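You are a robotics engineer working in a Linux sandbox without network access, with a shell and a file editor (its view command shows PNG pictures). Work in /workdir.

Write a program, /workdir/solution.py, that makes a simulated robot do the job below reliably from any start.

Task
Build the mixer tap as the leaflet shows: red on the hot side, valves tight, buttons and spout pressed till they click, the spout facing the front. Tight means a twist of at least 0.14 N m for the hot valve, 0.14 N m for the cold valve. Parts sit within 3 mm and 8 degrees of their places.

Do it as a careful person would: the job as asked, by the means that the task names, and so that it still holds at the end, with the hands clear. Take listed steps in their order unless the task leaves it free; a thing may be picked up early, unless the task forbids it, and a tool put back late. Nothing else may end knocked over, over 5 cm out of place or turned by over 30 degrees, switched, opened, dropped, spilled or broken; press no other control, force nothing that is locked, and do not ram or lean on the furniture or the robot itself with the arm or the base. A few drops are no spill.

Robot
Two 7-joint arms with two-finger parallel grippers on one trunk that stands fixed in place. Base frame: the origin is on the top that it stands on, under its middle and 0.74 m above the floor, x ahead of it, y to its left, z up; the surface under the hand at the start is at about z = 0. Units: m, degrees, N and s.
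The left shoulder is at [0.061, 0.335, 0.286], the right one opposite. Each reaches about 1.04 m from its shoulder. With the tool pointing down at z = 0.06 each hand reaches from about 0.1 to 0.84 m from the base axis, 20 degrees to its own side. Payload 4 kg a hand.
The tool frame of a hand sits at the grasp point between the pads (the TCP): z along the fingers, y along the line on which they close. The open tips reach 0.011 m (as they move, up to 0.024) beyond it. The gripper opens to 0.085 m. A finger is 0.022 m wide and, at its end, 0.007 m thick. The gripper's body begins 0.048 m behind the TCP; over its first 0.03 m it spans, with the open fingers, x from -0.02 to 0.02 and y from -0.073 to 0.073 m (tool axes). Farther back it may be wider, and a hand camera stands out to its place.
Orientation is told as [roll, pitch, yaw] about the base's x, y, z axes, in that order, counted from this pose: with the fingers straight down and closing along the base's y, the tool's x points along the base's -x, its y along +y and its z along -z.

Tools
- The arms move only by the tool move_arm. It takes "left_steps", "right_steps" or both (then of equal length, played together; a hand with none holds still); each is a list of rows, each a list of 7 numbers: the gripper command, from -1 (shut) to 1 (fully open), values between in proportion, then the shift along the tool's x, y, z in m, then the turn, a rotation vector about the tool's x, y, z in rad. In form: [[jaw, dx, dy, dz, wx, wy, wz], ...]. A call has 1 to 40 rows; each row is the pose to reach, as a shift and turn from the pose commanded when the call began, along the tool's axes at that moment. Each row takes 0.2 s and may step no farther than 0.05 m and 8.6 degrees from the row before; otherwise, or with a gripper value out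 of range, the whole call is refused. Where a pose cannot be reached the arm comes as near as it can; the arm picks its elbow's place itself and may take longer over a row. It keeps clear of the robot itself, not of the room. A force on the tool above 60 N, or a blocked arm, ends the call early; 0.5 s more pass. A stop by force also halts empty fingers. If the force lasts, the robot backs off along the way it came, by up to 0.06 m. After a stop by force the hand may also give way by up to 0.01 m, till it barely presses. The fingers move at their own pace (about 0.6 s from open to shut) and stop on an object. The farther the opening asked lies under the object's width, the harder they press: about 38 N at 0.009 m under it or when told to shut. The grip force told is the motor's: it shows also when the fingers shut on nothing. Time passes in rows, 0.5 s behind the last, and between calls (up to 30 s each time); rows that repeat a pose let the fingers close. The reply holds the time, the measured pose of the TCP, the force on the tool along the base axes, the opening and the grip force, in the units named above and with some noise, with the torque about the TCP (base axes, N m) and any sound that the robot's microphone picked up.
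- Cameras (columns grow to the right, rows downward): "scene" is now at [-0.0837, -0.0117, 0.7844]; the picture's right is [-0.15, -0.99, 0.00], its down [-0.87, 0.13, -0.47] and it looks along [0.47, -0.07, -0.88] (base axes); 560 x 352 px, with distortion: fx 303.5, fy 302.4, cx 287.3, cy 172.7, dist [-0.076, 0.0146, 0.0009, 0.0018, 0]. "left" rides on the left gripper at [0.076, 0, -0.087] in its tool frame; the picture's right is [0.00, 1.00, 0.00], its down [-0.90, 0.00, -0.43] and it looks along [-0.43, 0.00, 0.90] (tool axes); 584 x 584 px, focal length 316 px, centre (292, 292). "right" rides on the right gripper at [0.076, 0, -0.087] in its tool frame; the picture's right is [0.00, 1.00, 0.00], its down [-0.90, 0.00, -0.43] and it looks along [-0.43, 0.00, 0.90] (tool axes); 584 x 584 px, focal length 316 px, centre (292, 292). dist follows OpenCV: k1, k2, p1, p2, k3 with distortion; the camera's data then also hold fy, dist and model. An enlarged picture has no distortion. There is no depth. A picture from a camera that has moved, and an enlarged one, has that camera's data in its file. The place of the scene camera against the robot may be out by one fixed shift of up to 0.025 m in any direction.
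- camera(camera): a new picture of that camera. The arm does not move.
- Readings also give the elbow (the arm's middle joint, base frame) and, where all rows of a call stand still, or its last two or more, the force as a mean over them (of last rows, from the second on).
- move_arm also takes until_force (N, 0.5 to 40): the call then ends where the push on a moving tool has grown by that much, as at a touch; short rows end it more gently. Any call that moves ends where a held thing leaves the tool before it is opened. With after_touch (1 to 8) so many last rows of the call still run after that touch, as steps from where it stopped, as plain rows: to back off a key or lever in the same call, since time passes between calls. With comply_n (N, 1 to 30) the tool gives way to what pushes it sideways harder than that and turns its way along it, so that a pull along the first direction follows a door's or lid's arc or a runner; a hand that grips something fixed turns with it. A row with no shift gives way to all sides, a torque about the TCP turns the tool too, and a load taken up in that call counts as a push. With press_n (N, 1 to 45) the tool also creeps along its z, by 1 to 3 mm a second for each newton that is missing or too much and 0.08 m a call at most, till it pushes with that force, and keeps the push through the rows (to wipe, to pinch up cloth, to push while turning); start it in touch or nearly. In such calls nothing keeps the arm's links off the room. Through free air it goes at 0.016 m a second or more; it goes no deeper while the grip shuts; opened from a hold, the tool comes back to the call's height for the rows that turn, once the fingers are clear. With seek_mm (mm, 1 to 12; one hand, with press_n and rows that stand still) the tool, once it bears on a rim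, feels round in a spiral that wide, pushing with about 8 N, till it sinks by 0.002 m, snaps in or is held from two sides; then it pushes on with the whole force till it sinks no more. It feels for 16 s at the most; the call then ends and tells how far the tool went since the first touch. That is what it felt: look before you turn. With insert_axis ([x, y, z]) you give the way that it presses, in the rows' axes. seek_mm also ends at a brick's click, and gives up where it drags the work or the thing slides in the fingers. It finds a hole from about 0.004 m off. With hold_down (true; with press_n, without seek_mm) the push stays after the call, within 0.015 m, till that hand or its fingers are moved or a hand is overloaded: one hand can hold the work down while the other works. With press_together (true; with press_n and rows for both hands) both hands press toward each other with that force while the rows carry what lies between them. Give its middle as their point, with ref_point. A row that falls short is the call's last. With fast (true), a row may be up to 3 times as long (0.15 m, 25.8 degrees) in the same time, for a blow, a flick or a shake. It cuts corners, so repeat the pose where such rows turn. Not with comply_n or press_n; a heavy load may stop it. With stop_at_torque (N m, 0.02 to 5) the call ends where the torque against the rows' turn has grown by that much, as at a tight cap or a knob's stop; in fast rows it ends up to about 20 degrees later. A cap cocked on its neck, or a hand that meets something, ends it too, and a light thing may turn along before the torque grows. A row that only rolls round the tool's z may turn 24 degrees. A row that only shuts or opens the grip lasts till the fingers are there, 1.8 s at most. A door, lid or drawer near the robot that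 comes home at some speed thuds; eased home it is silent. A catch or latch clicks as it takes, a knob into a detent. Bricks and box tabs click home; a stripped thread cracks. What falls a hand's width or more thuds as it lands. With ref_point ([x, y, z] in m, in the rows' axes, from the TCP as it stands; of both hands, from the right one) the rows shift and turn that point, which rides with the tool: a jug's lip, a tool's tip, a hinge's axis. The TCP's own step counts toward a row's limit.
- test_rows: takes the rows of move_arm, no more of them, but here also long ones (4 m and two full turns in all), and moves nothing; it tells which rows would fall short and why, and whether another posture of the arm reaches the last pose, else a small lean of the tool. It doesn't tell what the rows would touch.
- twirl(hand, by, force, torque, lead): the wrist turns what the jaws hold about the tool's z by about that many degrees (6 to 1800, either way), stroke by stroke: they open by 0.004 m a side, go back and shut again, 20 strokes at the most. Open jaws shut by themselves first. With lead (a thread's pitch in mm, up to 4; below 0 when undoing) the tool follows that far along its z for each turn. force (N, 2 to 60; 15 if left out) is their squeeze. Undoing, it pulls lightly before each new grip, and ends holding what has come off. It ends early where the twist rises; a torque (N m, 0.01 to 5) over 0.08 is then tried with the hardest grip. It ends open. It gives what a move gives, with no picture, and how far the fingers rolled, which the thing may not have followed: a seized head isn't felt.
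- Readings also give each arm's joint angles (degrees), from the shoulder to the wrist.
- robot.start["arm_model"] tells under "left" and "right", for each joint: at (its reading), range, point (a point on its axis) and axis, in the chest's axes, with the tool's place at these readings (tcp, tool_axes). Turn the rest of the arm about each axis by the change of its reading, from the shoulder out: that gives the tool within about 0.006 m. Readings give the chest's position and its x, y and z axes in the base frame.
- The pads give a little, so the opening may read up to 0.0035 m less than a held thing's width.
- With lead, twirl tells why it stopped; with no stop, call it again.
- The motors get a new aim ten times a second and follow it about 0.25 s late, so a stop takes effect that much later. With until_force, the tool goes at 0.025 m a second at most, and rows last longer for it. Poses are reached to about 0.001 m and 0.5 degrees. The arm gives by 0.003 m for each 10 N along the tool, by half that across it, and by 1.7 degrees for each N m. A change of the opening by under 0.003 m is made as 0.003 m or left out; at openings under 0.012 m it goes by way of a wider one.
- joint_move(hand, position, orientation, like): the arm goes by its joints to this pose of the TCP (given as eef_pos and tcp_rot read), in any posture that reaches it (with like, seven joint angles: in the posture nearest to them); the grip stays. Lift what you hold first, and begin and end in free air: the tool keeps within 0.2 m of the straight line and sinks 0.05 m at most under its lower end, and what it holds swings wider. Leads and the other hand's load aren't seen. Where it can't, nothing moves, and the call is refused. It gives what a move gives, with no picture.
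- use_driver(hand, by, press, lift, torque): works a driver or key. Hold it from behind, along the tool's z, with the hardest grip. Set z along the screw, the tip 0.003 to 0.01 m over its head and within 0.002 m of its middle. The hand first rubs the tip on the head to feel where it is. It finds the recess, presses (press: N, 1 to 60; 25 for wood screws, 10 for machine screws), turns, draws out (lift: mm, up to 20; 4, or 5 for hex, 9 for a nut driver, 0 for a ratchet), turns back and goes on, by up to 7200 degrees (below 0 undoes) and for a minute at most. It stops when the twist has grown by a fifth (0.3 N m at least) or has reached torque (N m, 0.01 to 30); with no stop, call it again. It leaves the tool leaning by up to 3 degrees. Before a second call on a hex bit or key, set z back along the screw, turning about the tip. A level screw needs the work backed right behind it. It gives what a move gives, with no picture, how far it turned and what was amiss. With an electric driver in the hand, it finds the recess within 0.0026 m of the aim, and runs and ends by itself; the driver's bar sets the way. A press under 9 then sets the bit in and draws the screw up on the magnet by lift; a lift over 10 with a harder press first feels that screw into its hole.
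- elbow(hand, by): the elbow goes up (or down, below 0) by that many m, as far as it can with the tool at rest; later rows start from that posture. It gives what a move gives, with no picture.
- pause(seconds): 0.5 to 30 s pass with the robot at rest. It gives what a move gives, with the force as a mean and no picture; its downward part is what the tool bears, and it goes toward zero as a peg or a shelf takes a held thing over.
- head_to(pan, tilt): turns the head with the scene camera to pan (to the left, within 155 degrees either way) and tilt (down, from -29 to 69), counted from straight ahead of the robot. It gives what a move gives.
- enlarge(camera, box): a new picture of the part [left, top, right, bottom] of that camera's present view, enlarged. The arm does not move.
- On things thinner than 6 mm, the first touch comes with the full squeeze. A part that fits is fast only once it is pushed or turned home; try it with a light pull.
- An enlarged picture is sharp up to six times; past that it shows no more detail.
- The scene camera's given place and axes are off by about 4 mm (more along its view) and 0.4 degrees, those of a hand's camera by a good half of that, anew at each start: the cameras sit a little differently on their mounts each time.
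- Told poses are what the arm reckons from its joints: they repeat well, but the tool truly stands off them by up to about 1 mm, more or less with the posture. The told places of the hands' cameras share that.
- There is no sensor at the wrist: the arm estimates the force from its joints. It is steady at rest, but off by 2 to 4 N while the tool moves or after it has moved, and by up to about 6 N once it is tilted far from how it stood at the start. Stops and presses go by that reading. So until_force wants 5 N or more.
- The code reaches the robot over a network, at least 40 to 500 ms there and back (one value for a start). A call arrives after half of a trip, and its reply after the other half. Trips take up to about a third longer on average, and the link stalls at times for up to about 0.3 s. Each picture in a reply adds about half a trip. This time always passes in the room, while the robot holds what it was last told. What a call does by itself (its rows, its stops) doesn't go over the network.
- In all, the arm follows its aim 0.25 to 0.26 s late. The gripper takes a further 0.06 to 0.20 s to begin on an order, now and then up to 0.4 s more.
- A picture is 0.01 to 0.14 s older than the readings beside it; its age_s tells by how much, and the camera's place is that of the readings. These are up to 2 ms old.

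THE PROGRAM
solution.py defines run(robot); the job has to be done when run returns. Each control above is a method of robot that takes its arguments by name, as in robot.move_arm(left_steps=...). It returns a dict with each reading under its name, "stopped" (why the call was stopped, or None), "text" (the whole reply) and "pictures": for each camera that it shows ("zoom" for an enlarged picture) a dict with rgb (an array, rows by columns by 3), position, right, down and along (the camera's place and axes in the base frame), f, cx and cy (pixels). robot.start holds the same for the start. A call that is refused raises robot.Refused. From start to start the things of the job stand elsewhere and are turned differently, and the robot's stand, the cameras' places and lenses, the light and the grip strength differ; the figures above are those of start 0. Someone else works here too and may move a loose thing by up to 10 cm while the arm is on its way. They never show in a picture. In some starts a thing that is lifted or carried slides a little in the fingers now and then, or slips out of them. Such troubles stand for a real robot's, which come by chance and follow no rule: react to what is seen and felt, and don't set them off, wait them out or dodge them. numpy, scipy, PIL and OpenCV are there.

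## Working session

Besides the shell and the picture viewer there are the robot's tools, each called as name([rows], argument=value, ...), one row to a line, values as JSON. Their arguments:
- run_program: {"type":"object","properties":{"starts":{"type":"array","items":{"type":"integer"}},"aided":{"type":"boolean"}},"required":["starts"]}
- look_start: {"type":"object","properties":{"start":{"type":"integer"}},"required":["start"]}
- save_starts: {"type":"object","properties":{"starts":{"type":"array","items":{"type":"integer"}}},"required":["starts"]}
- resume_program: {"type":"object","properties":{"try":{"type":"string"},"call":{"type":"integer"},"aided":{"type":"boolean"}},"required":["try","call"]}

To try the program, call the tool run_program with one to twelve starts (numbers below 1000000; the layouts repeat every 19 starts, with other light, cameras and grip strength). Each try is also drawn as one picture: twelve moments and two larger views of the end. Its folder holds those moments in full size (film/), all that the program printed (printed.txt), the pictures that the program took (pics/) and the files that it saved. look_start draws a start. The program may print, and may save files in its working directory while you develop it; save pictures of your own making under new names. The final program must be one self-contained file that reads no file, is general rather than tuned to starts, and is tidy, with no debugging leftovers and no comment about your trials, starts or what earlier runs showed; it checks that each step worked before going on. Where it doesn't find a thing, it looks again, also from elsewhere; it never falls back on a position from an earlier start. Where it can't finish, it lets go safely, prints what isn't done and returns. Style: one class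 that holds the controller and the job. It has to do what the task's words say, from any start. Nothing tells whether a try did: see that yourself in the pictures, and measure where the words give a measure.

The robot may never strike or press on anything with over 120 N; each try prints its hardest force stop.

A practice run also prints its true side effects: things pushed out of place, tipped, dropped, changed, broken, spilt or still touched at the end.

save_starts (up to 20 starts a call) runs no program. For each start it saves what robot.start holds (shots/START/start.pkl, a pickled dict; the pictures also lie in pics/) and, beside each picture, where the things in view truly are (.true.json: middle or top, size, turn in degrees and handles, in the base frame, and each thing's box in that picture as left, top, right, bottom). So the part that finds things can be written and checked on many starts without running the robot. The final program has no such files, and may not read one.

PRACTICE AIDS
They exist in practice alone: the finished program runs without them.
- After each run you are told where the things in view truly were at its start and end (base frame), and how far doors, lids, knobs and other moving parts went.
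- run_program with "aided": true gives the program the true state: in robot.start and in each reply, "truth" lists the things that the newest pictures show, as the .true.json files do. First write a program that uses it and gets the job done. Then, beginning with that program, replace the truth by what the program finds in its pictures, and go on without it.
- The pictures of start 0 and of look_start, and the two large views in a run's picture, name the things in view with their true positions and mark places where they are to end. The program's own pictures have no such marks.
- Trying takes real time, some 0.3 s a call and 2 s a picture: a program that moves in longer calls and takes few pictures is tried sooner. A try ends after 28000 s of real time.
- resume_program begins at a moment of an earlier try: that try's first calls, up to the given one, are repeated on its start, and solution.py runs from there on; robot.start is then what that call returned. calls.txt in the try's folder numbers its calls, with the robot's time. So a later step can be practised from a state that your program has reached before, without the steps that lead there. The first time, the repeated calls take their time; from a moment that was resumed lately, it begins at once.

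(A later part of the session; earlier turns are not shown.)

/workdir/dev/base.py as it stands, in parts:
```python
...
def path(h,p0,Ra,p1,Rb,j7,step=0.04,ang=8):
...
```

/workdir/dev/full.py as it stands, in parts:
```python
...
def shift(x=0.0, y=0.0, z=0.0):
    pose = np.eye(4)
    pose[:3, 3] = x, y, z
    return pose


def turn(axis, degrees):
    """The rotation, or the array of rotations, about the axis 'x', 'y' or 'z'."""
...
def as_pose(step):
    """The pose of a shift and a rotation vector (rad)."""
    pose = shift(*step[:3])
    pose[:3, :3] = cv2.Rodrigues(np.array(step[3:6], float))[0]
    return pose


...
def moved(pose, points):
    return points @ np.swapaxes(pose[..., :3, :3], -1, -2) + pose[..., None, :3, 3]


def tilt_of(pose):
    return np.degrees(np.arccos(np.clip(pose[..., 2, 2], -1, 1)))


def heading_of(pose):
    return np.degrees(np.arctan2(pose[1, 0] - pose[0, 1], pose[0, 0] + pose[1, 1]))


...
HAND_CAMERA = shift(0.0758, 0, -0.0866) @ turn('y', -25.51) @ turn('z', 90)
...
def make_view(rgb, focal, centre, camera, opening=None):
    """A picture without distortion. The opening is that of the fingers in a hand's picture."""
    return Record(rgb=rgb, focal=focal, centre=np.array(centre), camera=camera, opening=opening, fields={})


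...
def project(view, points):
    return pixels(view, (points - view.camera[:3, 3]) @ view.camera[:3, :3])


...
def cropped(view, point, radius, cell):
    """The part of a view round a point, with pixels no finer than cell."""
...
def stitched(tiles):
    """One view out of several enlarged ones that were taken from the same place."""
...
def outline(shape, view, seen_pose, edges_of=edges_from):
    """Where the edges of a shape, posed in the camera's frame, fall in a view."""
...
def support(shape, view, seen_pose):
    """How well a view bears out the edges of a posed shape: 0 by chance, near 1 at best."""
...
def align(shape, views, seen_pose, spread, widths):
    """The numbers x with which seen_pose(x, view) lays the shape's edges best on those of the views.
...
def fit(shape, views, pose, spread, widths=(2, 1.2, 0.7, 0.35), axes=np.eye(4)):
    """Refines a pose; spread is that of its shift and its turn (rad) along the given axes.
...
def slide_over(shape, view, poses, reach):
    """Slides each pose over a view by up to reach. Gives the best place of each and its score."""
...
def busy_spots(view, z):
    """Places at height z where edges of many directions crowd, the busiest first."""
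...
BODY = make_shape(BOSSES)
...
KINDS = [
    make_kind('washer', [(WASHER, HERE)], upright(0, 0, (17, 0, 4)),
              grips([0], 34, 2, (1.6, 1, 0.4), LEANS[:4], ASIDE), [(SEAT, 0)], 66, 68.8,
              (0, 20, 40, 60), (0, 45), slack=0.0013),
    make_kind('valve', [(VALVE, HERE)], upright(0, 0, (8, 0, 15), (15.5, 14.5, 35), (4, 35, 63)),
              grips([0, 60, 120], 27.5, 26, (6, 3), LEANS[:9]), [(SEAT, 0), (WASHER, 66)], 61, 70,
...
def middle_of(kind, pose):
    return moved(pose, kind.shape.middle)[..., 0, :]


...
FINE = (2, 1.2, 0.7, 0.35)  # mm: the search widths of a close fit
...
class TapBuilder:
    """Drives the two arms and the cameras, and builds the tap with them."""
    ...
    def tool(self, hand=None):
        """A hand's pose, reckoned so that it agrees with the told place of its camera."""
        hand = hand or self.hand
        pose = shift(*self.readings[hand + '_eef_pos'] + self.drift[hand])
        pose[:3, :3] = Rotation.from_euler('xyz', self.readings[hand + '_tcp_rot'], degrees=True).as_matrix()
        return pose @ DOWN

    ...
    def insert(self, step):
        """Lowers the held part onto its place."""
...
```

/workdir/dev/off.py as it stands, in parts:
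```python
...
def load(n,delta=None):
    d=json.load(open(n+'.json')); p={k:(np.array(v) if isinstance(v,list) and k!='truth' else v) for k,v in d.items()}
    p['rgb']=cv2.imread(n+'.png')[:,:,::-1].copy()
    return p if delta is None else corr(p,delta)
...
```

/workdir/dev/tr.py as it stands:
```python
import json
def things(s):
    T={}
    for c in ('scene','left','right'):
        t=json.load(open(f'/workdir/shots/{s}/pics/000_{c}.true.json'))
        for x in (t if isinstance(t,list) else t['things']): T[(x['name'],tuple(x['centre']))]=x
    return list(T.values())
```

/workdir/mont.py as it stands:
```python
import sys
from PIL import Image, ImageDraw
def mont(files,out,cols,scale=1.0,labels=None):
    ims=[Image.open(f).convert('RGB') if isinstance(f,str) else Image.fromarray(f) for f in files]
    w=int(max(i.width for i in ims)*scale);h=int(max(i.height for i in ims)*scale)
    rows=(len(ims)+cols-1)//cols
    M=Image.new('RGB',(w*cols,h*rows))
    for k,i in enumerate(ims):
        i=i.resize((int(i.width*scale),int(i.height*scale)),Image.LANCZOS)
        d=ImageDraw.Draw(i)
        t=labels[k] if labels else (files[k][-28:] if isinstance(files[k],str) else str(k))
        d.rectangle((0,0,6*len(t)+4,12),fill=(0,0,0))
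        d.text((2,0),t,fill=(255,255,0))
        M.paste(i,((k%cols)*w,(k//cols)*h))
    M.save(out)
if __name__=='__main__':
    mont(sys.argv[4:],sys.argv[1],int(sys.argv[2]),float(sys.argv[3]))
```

run_program(starts=[0,1,10,16], aided=true)

```text
start 0: the program ran to its end; ended at 78 s after 45 calls; force stops 0; side effects: none; picture: runs/009_start0/film.png
truly, at the start (base frame, m): fibre washer middle [0.24, 0.175, 0.023], turned -90.0 degrees; valve cover middle [0.336, 0.346, 0.031], turned -148.0 degrees; cross handle middle [0.454, 0.337, 0.016], turned -164.0 degrees; fibre washer middle [0.24, -0.195, 0.023], turned -90.0 degrees; valve cover middle [0.222, -0.347, 0.036], turned 136.0 degrees; cross handle middle [0.309, -0.346, 0.021], turned -36.0 degrees; spout ring middle [0.434, -0.128, 0.019], turned -75.0 degrees; hot valve middle [0.315, 0.175, 0.046], turned -90.0 degrees; hot button middle [0.405, 0.219, 0.018], turned 5.0 degrees; cold valve middle [0.315, -0.195, 0.046], turned -90.0 degrees; cold button middle [0.405, -0.27, 0.018], turned -90.0 degrees; spout middle [0.4, 0.037, 0.03], turned 20.0 degrees; tap leaflet middle [0.6, -0.028, 0.133], turned -90.0 degrees; tap parts board middle [0.325, -0.01, 0.014], turned -90.0 degrees; tap body middle [0.265, -0.01, 0.045], turned -90.0 degrees
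truly, at the end (base frame, m): fibre washer middle [0.24, 0.175, 0.023], turned -90.0 degrees; valve cover middle [0.336, 0.346, 0.031], turned -148.0 degrees; cross handle middle [0.454, 0.337, 0.016], turned -164.0 degrees; fibre washer middle [0.24, -0.195, 0.023], turned -90.0 degrees; valve cover middle [0.222, -0.347, 0.036], turned 136.0 degrees; cross handle middle [0.309, -0.346, 0.021], turned -36.0 degrees; spout ring middle [0.434, -0.128, 0.019], turned -75.0 degrees; hot valve middle [0.315, 0.175, 0.046], turned -90.0 degrees; hot button middle [0.405, 0.219, 0.018], turned 5.0 degrees; cold valve middle [0.315, -0.195, 0.046], turned -90.0 degrees; cold button middle [0.405, -0.27, 0.018], turned -90.0 degrees; spout middle [0.4, 0.037, 0.03], turned 20.0 degrees
[   9.2 c5 cpu1] bench [255.3  -2.6  12.6] t0.1 h0 leaflet -0.02 seen 0.68
[  35.0 c18 cpu2] calibrated right [263.   -9.9  -0. ] t0.0 h-0 mount [ 0.4 -0.7 -0.9  1.9 -2.6  1.9] drift [-0.7  0.7  0.2] hot 1
[  64.8 c31 cpu2] calibrated left [263.6  -9.7   0. ] t0.0 h-0 mount [ 0.8 -1.7  0.1  0.7 -1.4  1.9] drift [-1.3  0.4 -0.4] hot 1
[  71.5 c45 cpu23] search
      valve blue 0.94 [ 311.  -194.5   17.3] t0.0 h-0 | err [-3.9  0.5  2.8] true tilt 0 yaw -90.0
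      valve red 0.92 [311.  175.4  17.5] t0.0 h-0 | err [-4.   0.4  3. ] true tilt 0 yaw -90.0
      washer None 0.87 [240.8 178.3  14.2] t0.0 h-0 | err [ 0.8  3.3 -6.8] true tilt 0 yaw -90.0
      washer None 0.85 [ 240.6 -197.1   14.7] t0.0 h-0 | err [ 0.6 -2.1 -6.3] true tilt 0 yaw -90.0
      button None 0.80 [403.8 220.2  18.9] t31.0 h-178 | err [-4.   0.1  6.1] true tilt 0 yaw 5.0
      ring None 0.76 [ 431.  -128.    14.8] t0.0 h-0 | err [-3.   0.   2.8] true tilt 0 yaw -75.0
      button None 0.70 [ 401.1 -269.9   15.6] t0.0 h-0 | err [-3.9  0.1  3.6] true tilt 0 yaw -90.0
      cover None 0.66 [327.4 333.6  21.2] t21.6 h78 | err [-8.6 -3.7 12. ] true tilt 24 yaw -148.0
      handle None 0.57 [ 305.5 -345.8   14.7] t0.0 h-36 | err [-3.5  0.2  2.7] true tilt 0 yaw -36.0
      cover None 0.52 [257.8  69.4  52.5] t12.2 h-154 | err [ -82.3 -279.5   44.5] true tilt 24 yaw -148.0
      handle None 0.50 [441.2 327.3  19.9] t54.0 h67 | err [-9.7 -3.1  9.2] true tilt 45 yaw -164.0
      spout None 0.42 [ 212.  -153.5   78.5] t100.6 h175 | err [-137.2 -100.4   31.3] true tilt 90 yaw 20.0
[  71.5 c45 cpu23] end

start 1: the program ran to its end; ended at 74 s after 42 calls; force stops 0; side effects: none; picture: runs/009_start1/film.png
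truly, at the start (base frame, m): fibre washer middle [0.24, 0.175, 0.023], turned -90.0 degrees; valve cover middle [0.469, 0.357, 0.023], turned 137.0 degrees; cross handle middle [0.301, 0.279, 0.021], turned 164.0 degrees; fibre washer middle [0.24, -0.195, 0.023], turned -90.0 degrees; valve cover middle [0.167, -0.276, 0.024], turned 105.0 degrees; cross handle middle [0.263, -0.31, 0.021], turned -106.0 degrees; spout ring middle [0.38, -0.115, 0.019], turned 22.0 degrees; hot valve middle [0.315, 0.175, 0.046], turned -90.0 degrees; hot button middle [0.405, 0.25, 0.018], turned -90.0 degrees; cold valve middle [0.315, -0.195, 0.046], turned -90.0 degrees; cold button middle [0.388, -0.282, 0.018], turned -65.0 degrees; spout middle [0.4, 0.037, 0.03], turned 20.0 degrees; tap body middle [0.265, -0.01, 0.045], turned -90.0 degrees; tap parts board middle [0.325, -0.01, 0.014], turned -90.0 degrees; tap leaflet middle [0.596, -0.077, 0.133], turned -91.0 degrees
truly, at the end (base frame, m): fibre washer middle [0.24, 0.175, 0.023], turned -90.0 degrees; valve cover middle [0.469, 0.357, 0.023], turned 137.0 degrees; cross handle middle [0.301, 0.279, 0.021], turned 164.0 degrees; fibre washer middle [0.24, -0.195, 0.023], turned -90.0 degrees; valve cover middle [0.167, -0.276, 0.024], turned 105.0 degrees; cross handle middle [0.263, -0.31, 0.021], turned -106.0 degrees; spout ring middle [0.38, -0.115, 0.019], turned 22.0 degrees; hot valve middle [0.315, 0.175, 0.046], turned -90.0 degrees; hot button middle [0.405, 0.25, 0.018], turned -90.0 degrees; cold valve middle [0.315, -0.195, 0.046], turned -90.0 degrees; cold button middle [0.388, -0.282, 0.018], turned -65.0 degrees; spout middle [0.4, 0.037, 0.03], turned 20.0 degrees; tap leaflet middle [0.596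, -0.077, 0.133], turned -91.0 degrees
[  17.3 c6 cpu1] bench [270.6   2.2  10.5] t0.1 h-0 leaflet -0.07 seen 0.68
[  37.3 c18 cpu2] calibrated right [265.2 -10.2  -0. ] t0.0 h-0 mount [1.8 0.7 0.5 5.2 2.7 1.4] drift [0.6 0.5 0.6] hot 1
[  65.8 c32 cpu2] calibrated left [265.9  -8.8  -0.1] t0.0 h-0 mount [ 1.6  0.9 -3.2 -4.7 -3.6  2.8] drift [ 0.4  0.9 -0.5] hot 1
[  72.2 c42 cpu24] search
      washer None 0.93 [ 188.9 -241.8   18. ] t69.5 h-0 | err [-49.3 -46.8  -4.3] true tilt 0 yaw -90.0
      valve red 0.93 [313.7 176.1  16.6] t0.0 h-0 | err [-1.2  1.1  2.1] true tilt 0 yaw -90.0
      washer None 0.89 [239.7 176.5  28.5] t57.4 h-154 | err [-1.8  0.7  6.6] true tilt 0 yaw -90.0
      valve None 0.83 [ 313.2 -193.5   16.2] t0.0 h-0 | err [-1.8  1.5  1.7] true tilt 0 yaw -90.0
      button None 0.83 [405.9 253.5  19. ] t33.0 h-136 | err [-1.7  1.6  6.1] true tilt 0 yaw -90.0
      button None 0.76 [ 242.3 -195.8   17.4] t25.3 h136 | err [-147.9   87.7    4.9] true tilt 0 yaw -65.0
      ring None 0.71 [ 378.9 -113.7   13.9] t0.0 h-0 | err [-1.1  1.3  1.9] true tilt 0 yaw 22.0
      cover None 0.60 [ 158.  -266.6   25.8] t0.0 h-51 | err [-9.   9.4 25.3] true tilt 0 yaw 105.0
      handle None 0.58 [ 261.6 -307.9   13.9] t0.0 h74 | err [-1.4  2.1  1.9] true tilt 0 yaw -106.0
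      cover None 0.55 [257.4 -87.7  60.1] t20.9 h154 | err [ 82.9 192.   58. ] true tilt 0 yaw 105.0
      spout None 0.53 [358.5 134.3  27.2] t91.7 h-180 | err [ 4.5  3.1 -6.3] true tilt 90 yaw 20.0
      handle None 0.50 [301.5 281.4  12.4] t0.0 h75 | err [0.5 2.4 0.4] true tilt 0 yaw 164.0
[  72.2 c42 cpu24] end

start 10: the program ran to its end; ended at 85 s after 48 calls; force stops 0; side effects: none; picture: runs/009_start10/film.png
truly, at the start (base frame, m): fibre washer middle [0.24, 0.175, 0.023], turned -90.0 degrees; valve cover middle [0.413, 0.373, 0.023], turned -177.0 degrees; cross handle middle [0.257, 0.344, 0.014], turned 156.0 degrees; fibre washer middle [0.24, -0.195, 0.023], turned -90.0 degrees; valve cover middle [0.17, -0.245, 0.029], turned -7.0 degrees; cross handle middle [0.44, -0.333, 0.021], turned 92.0 degrees; spout ring middle [0.355, -0.123, 0.019], turned 94.0 degrees; hot valve middle [0.315, 0.175, 0.046], turned -90.0 degrees; hot button middle [0.405, 0.217, 0.018], turned 145.0 degrees; cold valve middle [0.315, -0.195, 0.046], turned -90.0 degrees; cold button middle [0.397, -0.272, 0.018], turned 11.0 degrees; spout middle [0.4, 0.037, 0.03], turned 20.0 degrees; tap body middle [0.265, -0.01, 0.045], turned -90.0 degrees; tap parts board middle [0.325, -0.01, 0.014], turned -90.0 degrees; tap leaflet middle [0.59, -0.049, 0.133], turned -91.0 degrees
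truly, at the end (base frame, m): fibre washer middle [0.24, 0.175, 0.023], turned -90.0 degrees; valve cover middle [0.413, 0.373, 0.023], turned -177.0 degrees; cross handle middle [0.257, 0.344, 0.014], turned 156.0 degrees; fibre washer middle [0.24, -0.195, 0.023], turned -90.0 degrees; valve cover middle [0.17, -0.245, 0.029], turned -7.0 degrees; cross handle middle [0.44, -0.333, 0.021], turned 92.0 degrees; spout ring middle [0.355, -0.123, 0.019], turned 94.0 degrees; hot valve middle [0.315, 0.175, 0.046], turned -90.0 degrees; hot button middle [0.405, 0.217, 0.018], turned 145.0 degrees; cold valve middle [0.315, -0.195, 0.046], turned -90.0 degrees; cold button middle [0.397, -0.272, 0.018], turned 11.0 degrees; spout middle [0.4, 0.037, 0.03], turned 20.0 degrees
[  22.0 c8 cpu1] bench [272.5 -13.9  11.5] t0.1 h-0 leaflet -0.045 seen 0.69
[  45.5 c21 cpu2] calibrated right [265.  -10.9  -0. ] t0.0 h-0 mount [-1.4  1.1 -0.3  4.5 -0.3  0.4] drift [-0.3 -0.6  0.8] hot 1
[  74.1 c34 cpu2] calibrated left [266.5 -11.5   0. ] t0.0 h0 mount [-0.8  0.2  1.4 -1.   0.2 -0.4] drift [ 0.2 -0.8 -0. ] hot 1
[  80.7 c48 cpu23] search
      valve red 0.93 [313.7 173.8  16.4] t0.0 h0 | err [-1.3 -1.2  1.9] true tilt 0 yaw -90.0
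      washer None 0.87 [239.5 173.6  28.5] t56.8 h-155 | err [-2.  -2.1  6.6] true tilt 0 yaw -90.0
      washer None 0.84 [ 241.4 -196.6   28.2] t58.8 h144 | err [ 0.  -0.6  6.2] true tilt 0 yaw -90.0
      button None 0.83 [406.1 218.2  19.1] t32.2 h-136 | err [-1.6 -0.6  6.2] true tilt 0 yaw 145.0
      valve None 0.81 [ 315.6 -195.7   15.9] t0.0 h0 | err [ 0.6 -0.7  1.4] true tilt 0 yaw -90.0
      button None 0.73 [ 245.3 -198.8   14.6] t19.5 h0 | err [-153.4   74.3    2.3] true tilt 0 yaw 11.0
      ring None 0.73 [ 356.6 -123.9   12.9] t0.0 h0 | err [ 1.6 -0.9  0.9] true tilt 0 yaw 94.0
      handle None 0.57 [ 442.6 -333.    13.3] t0.0 h2 | err [ 2.6 -0.   1.3] true tilt 0 yaw 92.0
      cover None 0.56 [242.9 -84.2  98.2] t175.6 h-168 | err [ 72.7 162.6  45.8] true tilt 16 yaw -7.0
      cover None 0.54 [258.   66.8  60. ] t20.6 h-154 | err [ 80.5 308.2  52.9] true tilt 16 yaw -7.0
      handle None 0.49 [253.8 333.9  15.1] t38.9 h151 | err [-4.6 -4.6  8.1] true tilt 36 yaw 156.0
[  80.7 c48 cpu23] end

start 16: the program ran to its end; ended at 67 s after 41 calls; force stops 0; side effects: none; picture: runs/009_start16/film.png
truly, at the start (base frame, m): fibre washer middle [0.24, 0.175, 0.023], turned -90.0 degrees; valve cover middle [0.512, 0.307, 0.023], turned -96.0 degrees; cross handle middle [0.312, 0.292, 0.021], turned -45.0 degrees; fibre washer middle [0.24, -0.195, 0.023], turned -90.0 degrees; valve cover middle [0.142, -0.298, 0.023], turned -83.0 degrees; cross handle middle [0.325, -0.285, 0.021], turned -70.0 degrees; spout ring middle [0.352, -0.133, 0.019], turned 180.0 degrees; hot valve middle [0.315, 0.175, 0.046], turned -90.0 degrees; hot button middle [0.405, 0.25, 0.018], turned -90.0 degrees; cold valve middle [0.315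, -0.195, 0.046], turned -90.0 degrees; cold button middle [0.405, -0.27, 0.018], turned -90.0 degrees; spout middle [0.4, 0.037, 0.03], turned 20.0 degrees; tap body middle [0.265, -0.01, 0.045], turned -90.0 degrees; tap parts board middle [0.325, -0.01, 0.014], turned -90.0 degrees; tap leaflet middle [0.585, -0.058, 0.133], turned -93.0 degrees
truly, at the end (base frame, m): fibre washer middle [0.24, 0.175, 0.023], turned -90.0 degrees; valve cover middle [0.512, 0.307, 0.023], turned -96.0 degrees; cross handle middle [0.312, 0.292, 0.021], turned -45.0 degrees; fibre washer middle [0.24, -0.195, 0.023], turned -90.0 degrees; valve cover middle [0.142, -0.298, 0.023], turned -83.0 degrees; cross handle middle [0.325, -0.285, 0.021], turned -70.0 degrees; spout ring middle [0.352, -0.133, 0.019], turned 180.0 degrees; hot valve middle [0.315, 0.175, 0.046], turned -90.0 degrees; hot button middle [0.405, 0.25, 0.018], turned -90.0 degrees; cold valve middle [0.315, -0.195, 0.046], turned -90.0 degrees; cold button middle [0.405, -0.27, 0.018], turned -90.0 degrees; spout middle [0.4, 0.037, 0.03], turned 20.0 degrees
[   8.6 c5 cpu1] bench [265.4 -19.6   7.5] t0.1 h-0 leaflet -0.055 seen 0.7
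[  31.4 c18 cpu2] calibrated right [265.3 -10.3  -0. ] t0.0 h0 mount [ 1.4  1.8  0.  -2.4  2.3 -4.7] drift [ 0.1 -0.6  0.4] hot 1
[  58.7 c31 cpu2] calibrated left [266.1 -10.2   0. ] t0.0 h0 mount [ 1.5 -0.3  0.7 -0.4  1.5 -3.6] drift [ 0.4 -0.6 -0.3] hot 1
[  65.1 c41 cpu21] search
      valve blue 0.93 [ 314.6 -195.6   16.4] t0.0 h0 | err [-0.4 -0.6  1.9] true tilt 0 yaw -90.0
      valve red 0.92 [313.4 174.7  16.3] t0.0 h0 | err [-1.6 -0.3  1.8] true tilt 0 yaw -90.0
      washer None 0.89 [239.2 174.7  28.4] t55.7 h-155 | err [-2.3 -1.1  6.6] true tilt 0 yaw -90.0
      washer None 0.88 [ 240.3 -196.4   28.5] t57.7 h143 | err [-1.1 -0.4  6.6] true tilt 0 yaw -90.0
      button None 0.86 [405.8 250.9  19.1] t32.8 h-177 | err [-2.2 -0.4  6.1] true tilt 0 yaw -90.0
      ring None 0.69 [ 352.6 -133.8   13.4] t0.0 h0 | err [ 0.6 -0.8  1.4] true tilt 0 yaw 180.0
      button None 0.67 [ 405.4 -270.8   15. ] t0.0 h0 | err [ 0.4 -0.8  3. ] true tilt 0 yaw -90.0
      handle None 0.57 [ 325.6 -285.8   14.1] t0.0 h20 | err [ 0.6 -0.8  2.1] true tilt 0 yaw -70.0
      cover None 0.54 [261.3 -90.3  49.8] t13.1 h0 | err [115.3 211.2  49.7] true tilt 90 yaw -83.0
      cover None 0.54 [257.7  67.9  60.3] t20.4 h-154 | err [-261.8 -242.4   59.4] true tilt 90 yaw -96.0
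      handle None 0.49 [310.9 292.   13.2] t0.0 h45 | err [-1.1  0.   1.2] true tilt 0 yaw -45.0
      spout None 0.40 [212.6 133.2  78.6] t99.3 h-175 | err [-136.4    5.8   33.5] true tilt 90 yaw 20.0
[  65.1 c41 cpu21] end
```

```bash
cd /workdir; cat > dev/o.py <<'EOF'
# offline helpers
import sys, pickle, glob, json, time, os
sys.path.insert(0,'/workdir'); sys.path.insert(0,'/workdir/dev')
exec(''.join(open(f'/workdir/src/p{i}.py').read() for i in (1,2,3,4,5)))
from mont import mont
from tr import things as true_things
np.set_printoptions(precision=2, suppress=True, linewidth=200)
KIND={k.name:k for k in KINDS}
class Run:
    def __init__(s,d):
        s.d=d if d.startswith('/') else '/workdir/runs/'+d; s.log=pickle.load(open(s.d+'/log.pkl','rb')); s.files=sorted(glob.glob(s.d+'/pics/*_zoom.png'))
        s.start=int(s.d.split('start')[-1]); s.V=s.log['views']; assert len(s.files)==len(s.V),(len(s.files),len(s.V))
    def view(s,i):
        m=s.V[i]; return make_view(cv2.imread(s.files[i])[:,:,::-1].copy(),m['focal'],m['centre'],m['camera'],m['opening'])
    def searches(s): return [e for e in s.log['events'] if e[0]=='search']
    def mosaic(s,k=0):
        e=s.searches()[k]; i=e[1]; j=i
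        while s.V[j-1]['name']=='scene' and s.V[j-1]['who']!='overview' and s.V[j-1]['focal']>500: j-=1
        return stitched([s.view(n) for n in range(j,i)]) if j<i else s.view(i-1)
    def builder(s,k=0):
        class R: start=pickle.load(open(f'/workdir/shots/{s.start%19}/start.pkl','rb'))
        b=TapBuilder(R); e=s.searches()[k]; b.bench,b.leaflet=e[2],e[3]
        b.parts=[Record(kind=KIND[n],pose=p,step=1,tint=None) for n,p in e[4]]; return b
def draw(view,shape,pose,img=None,col=(0,255,0),s=1):
    img=(cv2.resize(view.rgb,None,fx=s,fy=s,interpolation=cv2.INTER_CUBIC) if s!=1 else view.rgb.copy()) if img is None else img
    L=outline(shape,view,inv(view.camera)@pose)
    for (u,v),w in zip(L.pixel*s,L.weight): cv2.circle(img,(int(u*16-8),int(v*16-8)),12,col,-1,cv2.LINE_AA,4)
    return img
def save(img,n): cv2.imwrite('/workdir/v/'+n+'.png',img[:,:,::-1])
def ps(p): return f'{(1000*p[:3,3]).round(1)} t{tilt_of(p):.1f} h{heading_of(p):.0f}'
EOF
python3 - <<'EOF'
exec(open('/workdir/dev/o.py').read())
r=Run('009_start1'); v=r.mosaic(); print(v.rgb.shape,v.focal)
img=v.rgb.copy()
for i,p in enumerate(project(v,busy_spots(v,0.025))[:70]):
    cv2.putText(img,str(i),(int(p[0])+3,int(p[1])),0,0.45,(255,255,0)); cv2.circle(img,(int(p[0]),int(p[1])),2,(255,0,255),-1)
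save(img,'a')
EOF
```

```text
(644, 1733, 3) 1092.3
```

View /workdir/v/a.png

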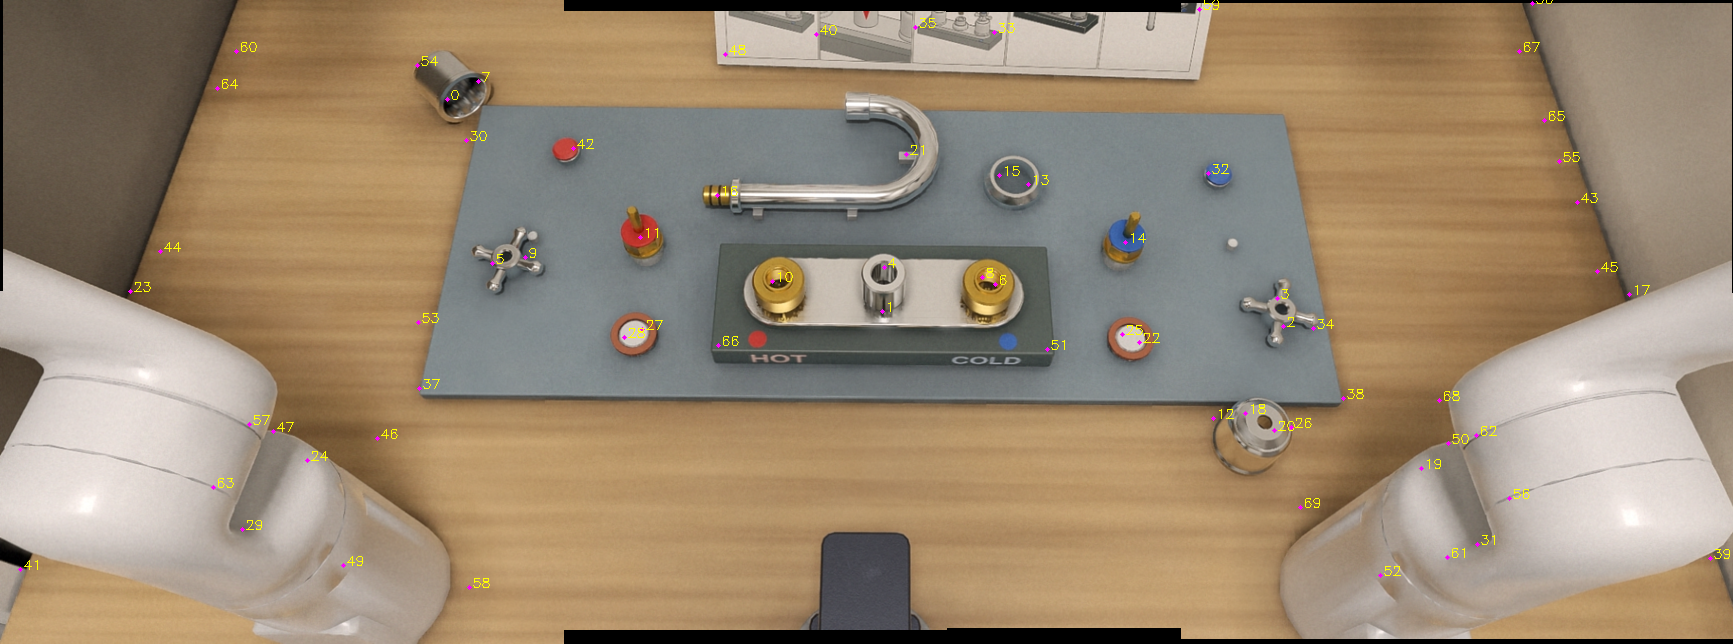

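```bash
cd /workdir; cat >> dev/o.py <<'EOF'
def oldview(n,opening=None):
    d=json.load(open(n+'.json')); c=np.eye(4); c[:3]=np.c_[d['right'],d['down'],d['along'],d['position']]
    return make_view(cv2.imread(n+'.png')[:,:,::-1].copy(),d['f'],(d['cx'],d['cy']),c,opening)
EOF
python3 - <<'EOF'
exec(open('/workdir/dev/o.py').read())
ims=[];lab=[]
for k in KINDS[:6]:
    g=[g for g in k.grips if g.lean==0][0]
    v=oldview(f'/workdir/runs/005_start8/{k.name}h',g.width); tool=v.camera@inv(HAND_CAMERA)
    G=np.array([tool@shift(z=z)@inv(g.tool) for z in np.arange(-0.012,0.012,0.002)])
    m=middle_of(k,G[6]); P,S=slide_over(k.shape,cropped(v,m,k.size+.01,k.cell),G,0.006)
    near=cropped(v,m,k.size+.01,k.cell/3)
    p,s=fit(k.shape,[near],P[S.argmax()],[.003]*3+[.03]*3,FINE)
    print(k.name,S.max(),s,ps(p)); ims.append(draw(v,k.shape,p)); lab.append(k.name)
mont(ims,'/workdir/v/a.png',3,0.85,lab)
EOF
ls runs/006_start8/*.png runs/006_start12/*.png | tr '\n' ' '
```

```text
washer 1.0090654913932346 [0.6637493287868985] [289.7 273.3 154.3] t2.0 h90
valve 0.7147688673641113 [0.743790274518673] [366.6 275.7 146.8] t1.3 h-180
cover 0.4650187654387279 [0.6408497015697197] [366.6 367.6 150.2] t1.6 h-180
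handle 0.4882693171628417 [0.7000606001688677] [473.4 425.3 143.6] t0.7 h100
button 0.7452393855483376 [0.8052820804521466] [453.5 325.7 145.3] t0.5 h90
ring 0.5972159800291019 [0.7997201879070012] [467.4 -26.8 146. ] t0.6 h90
runs/006_start12/calright0.png runs/006_start12/calright1.png runs/006_start12/calright2.png runs/006_start12/calright3.png runs/006_start12/film.png runs/006_start12/ringh.png runs/006_start12/ringp.png runs/006_start12/spouta.png runs/006_start12/spouth.png runs/006_start12/spoutv0.png runs/006_start12/spoutv1.png runs/006_start12/spoutv2.png runs/006_start8/calright0.png runs/006_start8/calright1.png runs/006_start8/calright2.png runs/006_start8/calright3.png runs/006_start8/film.png runs/006_start8/ringh.png runs/006_start8/ringp.png runs/006_start8/spouta.png runs/006_start8/spouth.png runs/006_start8/spouto.png runs/006_start8/spoutoz.png runs/006_start8/spoutp.png runs/006_start8/spouts.png runs/006_start8/spoutv0.png runs/006_start8/spoutv1.png runs/006_start8/spoutv2.png 
```

View /workdir/v/a.png

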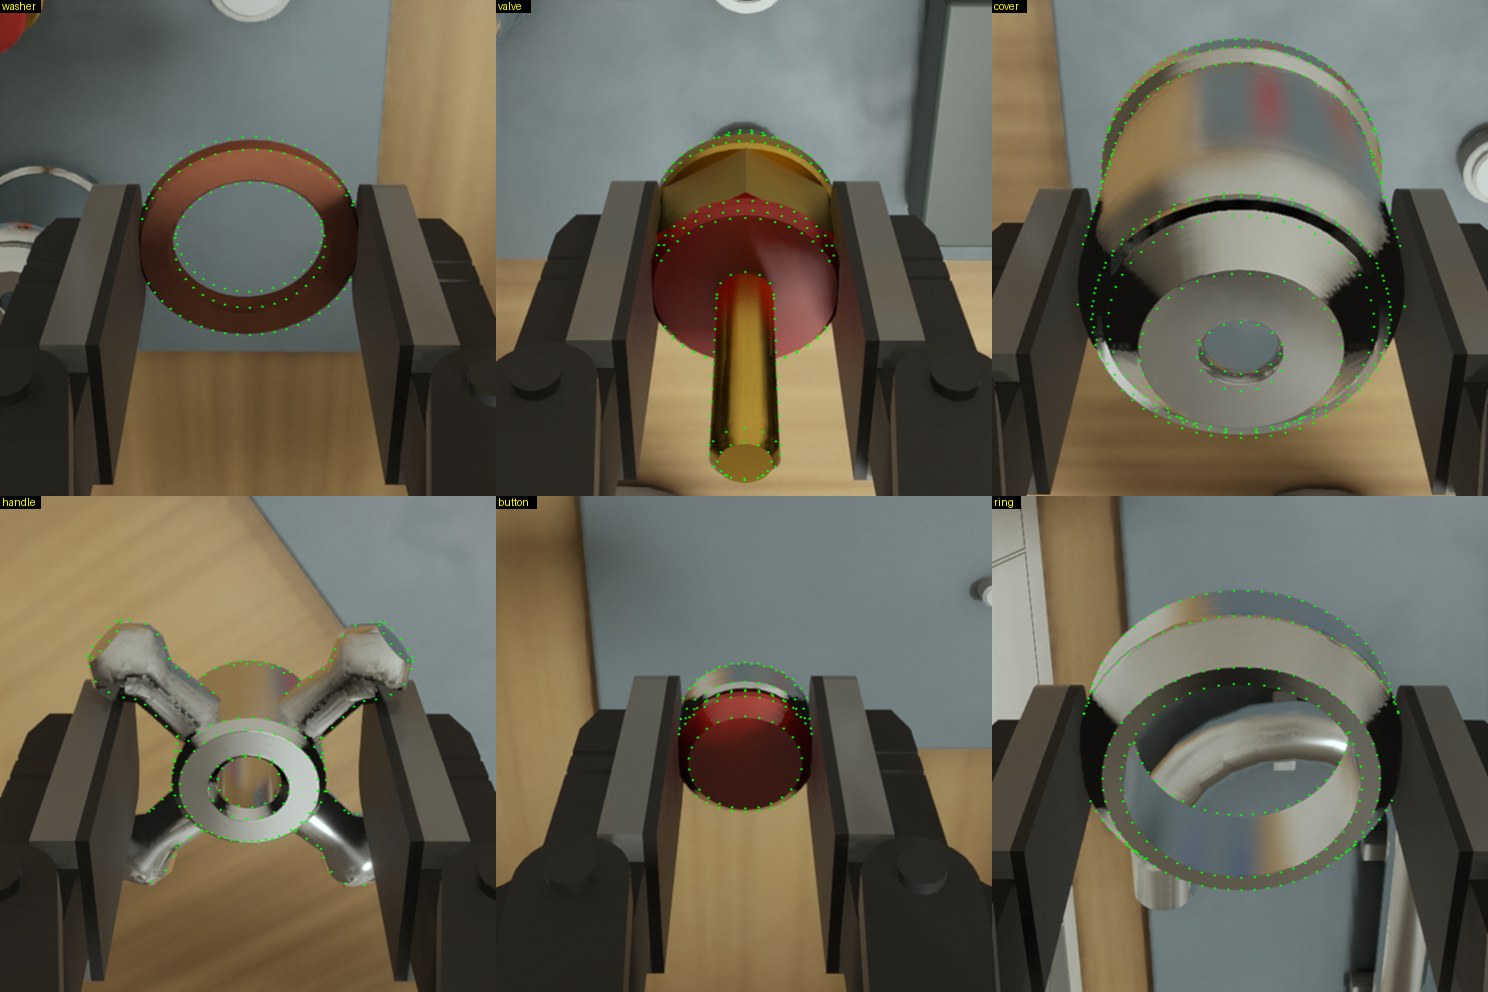

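```bash
cd /workdir; python3 - <<'EOF'
exec(open('/workdir/dev/o.py').read())
k=KIND['spout']; ims=[]
O=np.array([0.265,-0.06,0]); T=true_things(8); O=np.array([t for t in T if t['name']=='tap body'][0]['centre'])*[1,1,0]
p0=shift(*(O+[0.0905,0.142,0.03]))@turn('z',-90)@turn('y',90)@turn('z',-90)
print(p0, middle_of(k,p0))
V=[oldview(f'/workdir/runs/006_start8/spoutv{i}',0.085) for i in range(3)]
p,s=fit(k.shape,V,p0,[.004]*3+[.03]*3,(4,3,2,1.2,.7,.4)); print(ps(p),s)
for v in V:
    q,s=fit(k.shape,[v],p,[.003]*3+[.01]*3); print(ps(q),s); ims.append(draw(v,k.shape,q,s=1.3))
mont(ims,'/workdir/v/a.png',2,1,['0','1','2'])
EOF
```

```text
[[-1.    0.    0.    0.41]
 [-0.   -0.   -1.    0.23]
 [-0.   -1.    0.    0.03]
 [ 0.    0.    0.    1.  ]] [0.45 0.14 0.03]
[408.5 232.2  30.8] t90.9 h179 [0.34769212717349784, 0.3819541044531383, 0.4933206978597687]
[408.4 232.2  26.7] t90.7 h178 [0.5311353291786571]
[407.8 230.4  24.5] t89.5 h179 [0.5649740239258851]
[411.2 232.   28.5] t90.2 h178 [0.5288726976695483]
```

View /workdir/v/a.png

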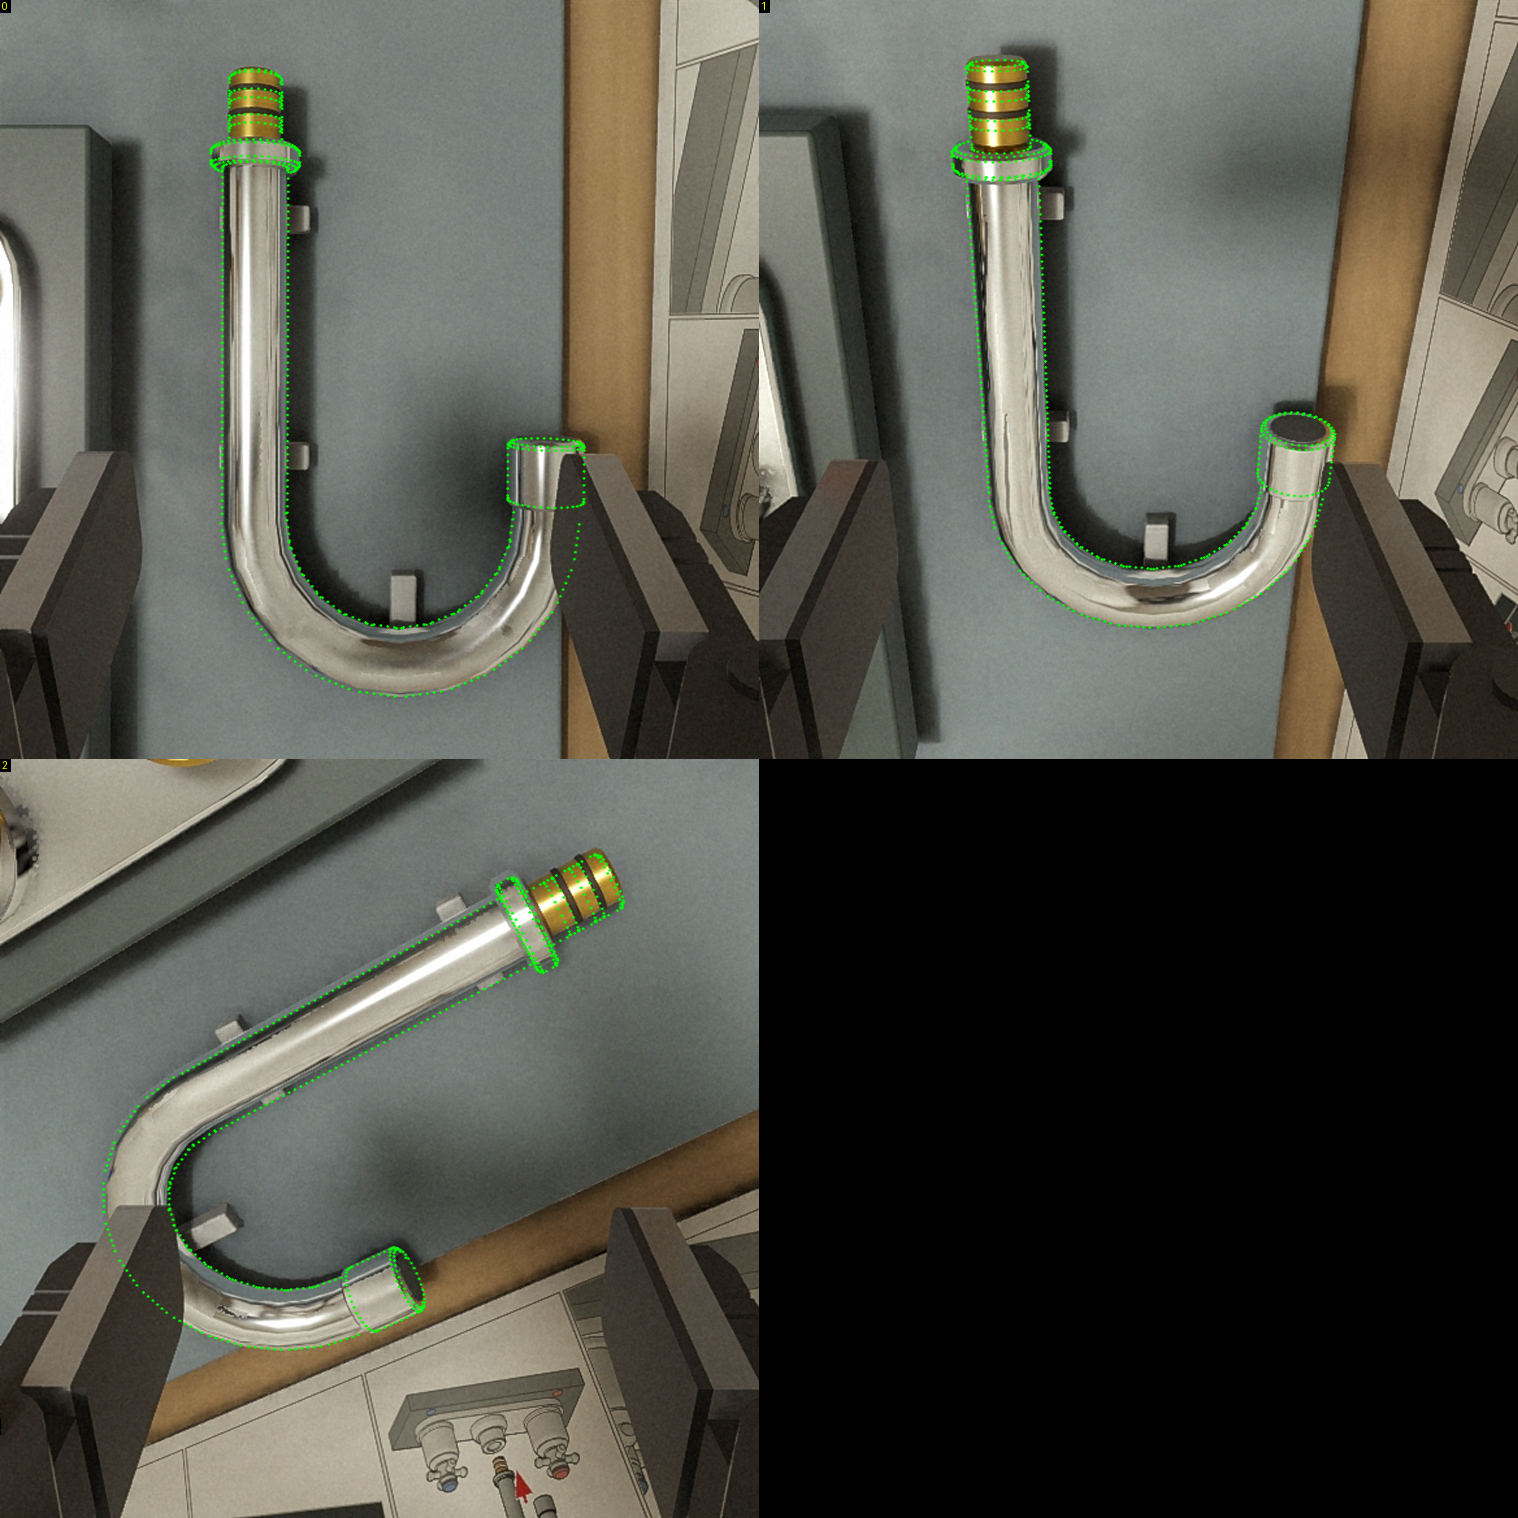

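```bash
cd /workdir; python3 - <<'EOF'
exec(open('/workdir/dev/o.py').read())
T=true_things(8); O=np.array([t for t in T if t['name']=='tap body'][0]['centre'])*[1,1,0]; bench=shift(*O)
C=[oldview(f'/workdir/runs/006_start8/calright{i}',0.085) for i in range(4)]
sp=lambda x,v: inv(v.camera@as_pose(x))@bench@as_pose(np.r_[x[6:9],0,0,x[9]])
x=align(BODY,C,sp,[0.003] * 3 + [0.005] * 3 + [0.004, 0.004, 0.0005, 0.01], (3, 2, 1.5, 1, 0.6, 0.4)); print(1000*x,[support(BODY,v,sp(x,v)) for v in C])
bench=bench@as_pose(np.r_[x[6:9],0,0,x[9]])
p0=bench@shift(0.0905,0.142,0.03)@turn('z',-90)@turn('y',90)@turn('z',-90)
ims=[]
for i in (0,1):
    v=oldview(f'/workdir/runs/006_start8/spoutv{i}',0.085); v.camera=v.camera@as_pose(x)
    s=6; X,Z=np.meshgrid(np.arange(20,-110,-1/s)-.5/s,np.arange(-6,196,1/s)+.5/s)
    P=moved(p0,np.stack([X,0*X,Z],-1).reshape(-1,3)/1000).reshape(*X.shape,3)
    im=cv2.remap(v.rgb,(project(v,P)-.5).astype(np.float32),None,cv2.INTER_CUBIC)
    for a in range(-110,20,10):
        for b in range(0,196,10): cv2.circle(im,(int((20-a)*s),int((b+6)*s)),1,(0,255,0),-1)
    for b in range(0,196,10): cv2.putText(im,str(b),(0,int((b+6)*s)),0,0.4,(255,255,0))
    for a in range(-110,20,10): cv2.putText(im,str(a),(int((20-a)*s),10),0,0.4,(255,255,0))
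    ims.append(im); print(moved(inv(p0),v.camera[:3,3]))
save(np.hstack(ims),'a')
EOF
```

```text
[ 0.65  0.46  0.82  4.11 -3.33 -3.43  0.97  0.71 -0.03 -2.9 ] [0.8392765928133611, 0.853467858497047, 0.8951842391898878, 0.8528889043919172]
[[-0.03 -0.26  0.08]]
[[-0.03 -0.23 -0.03]]
```

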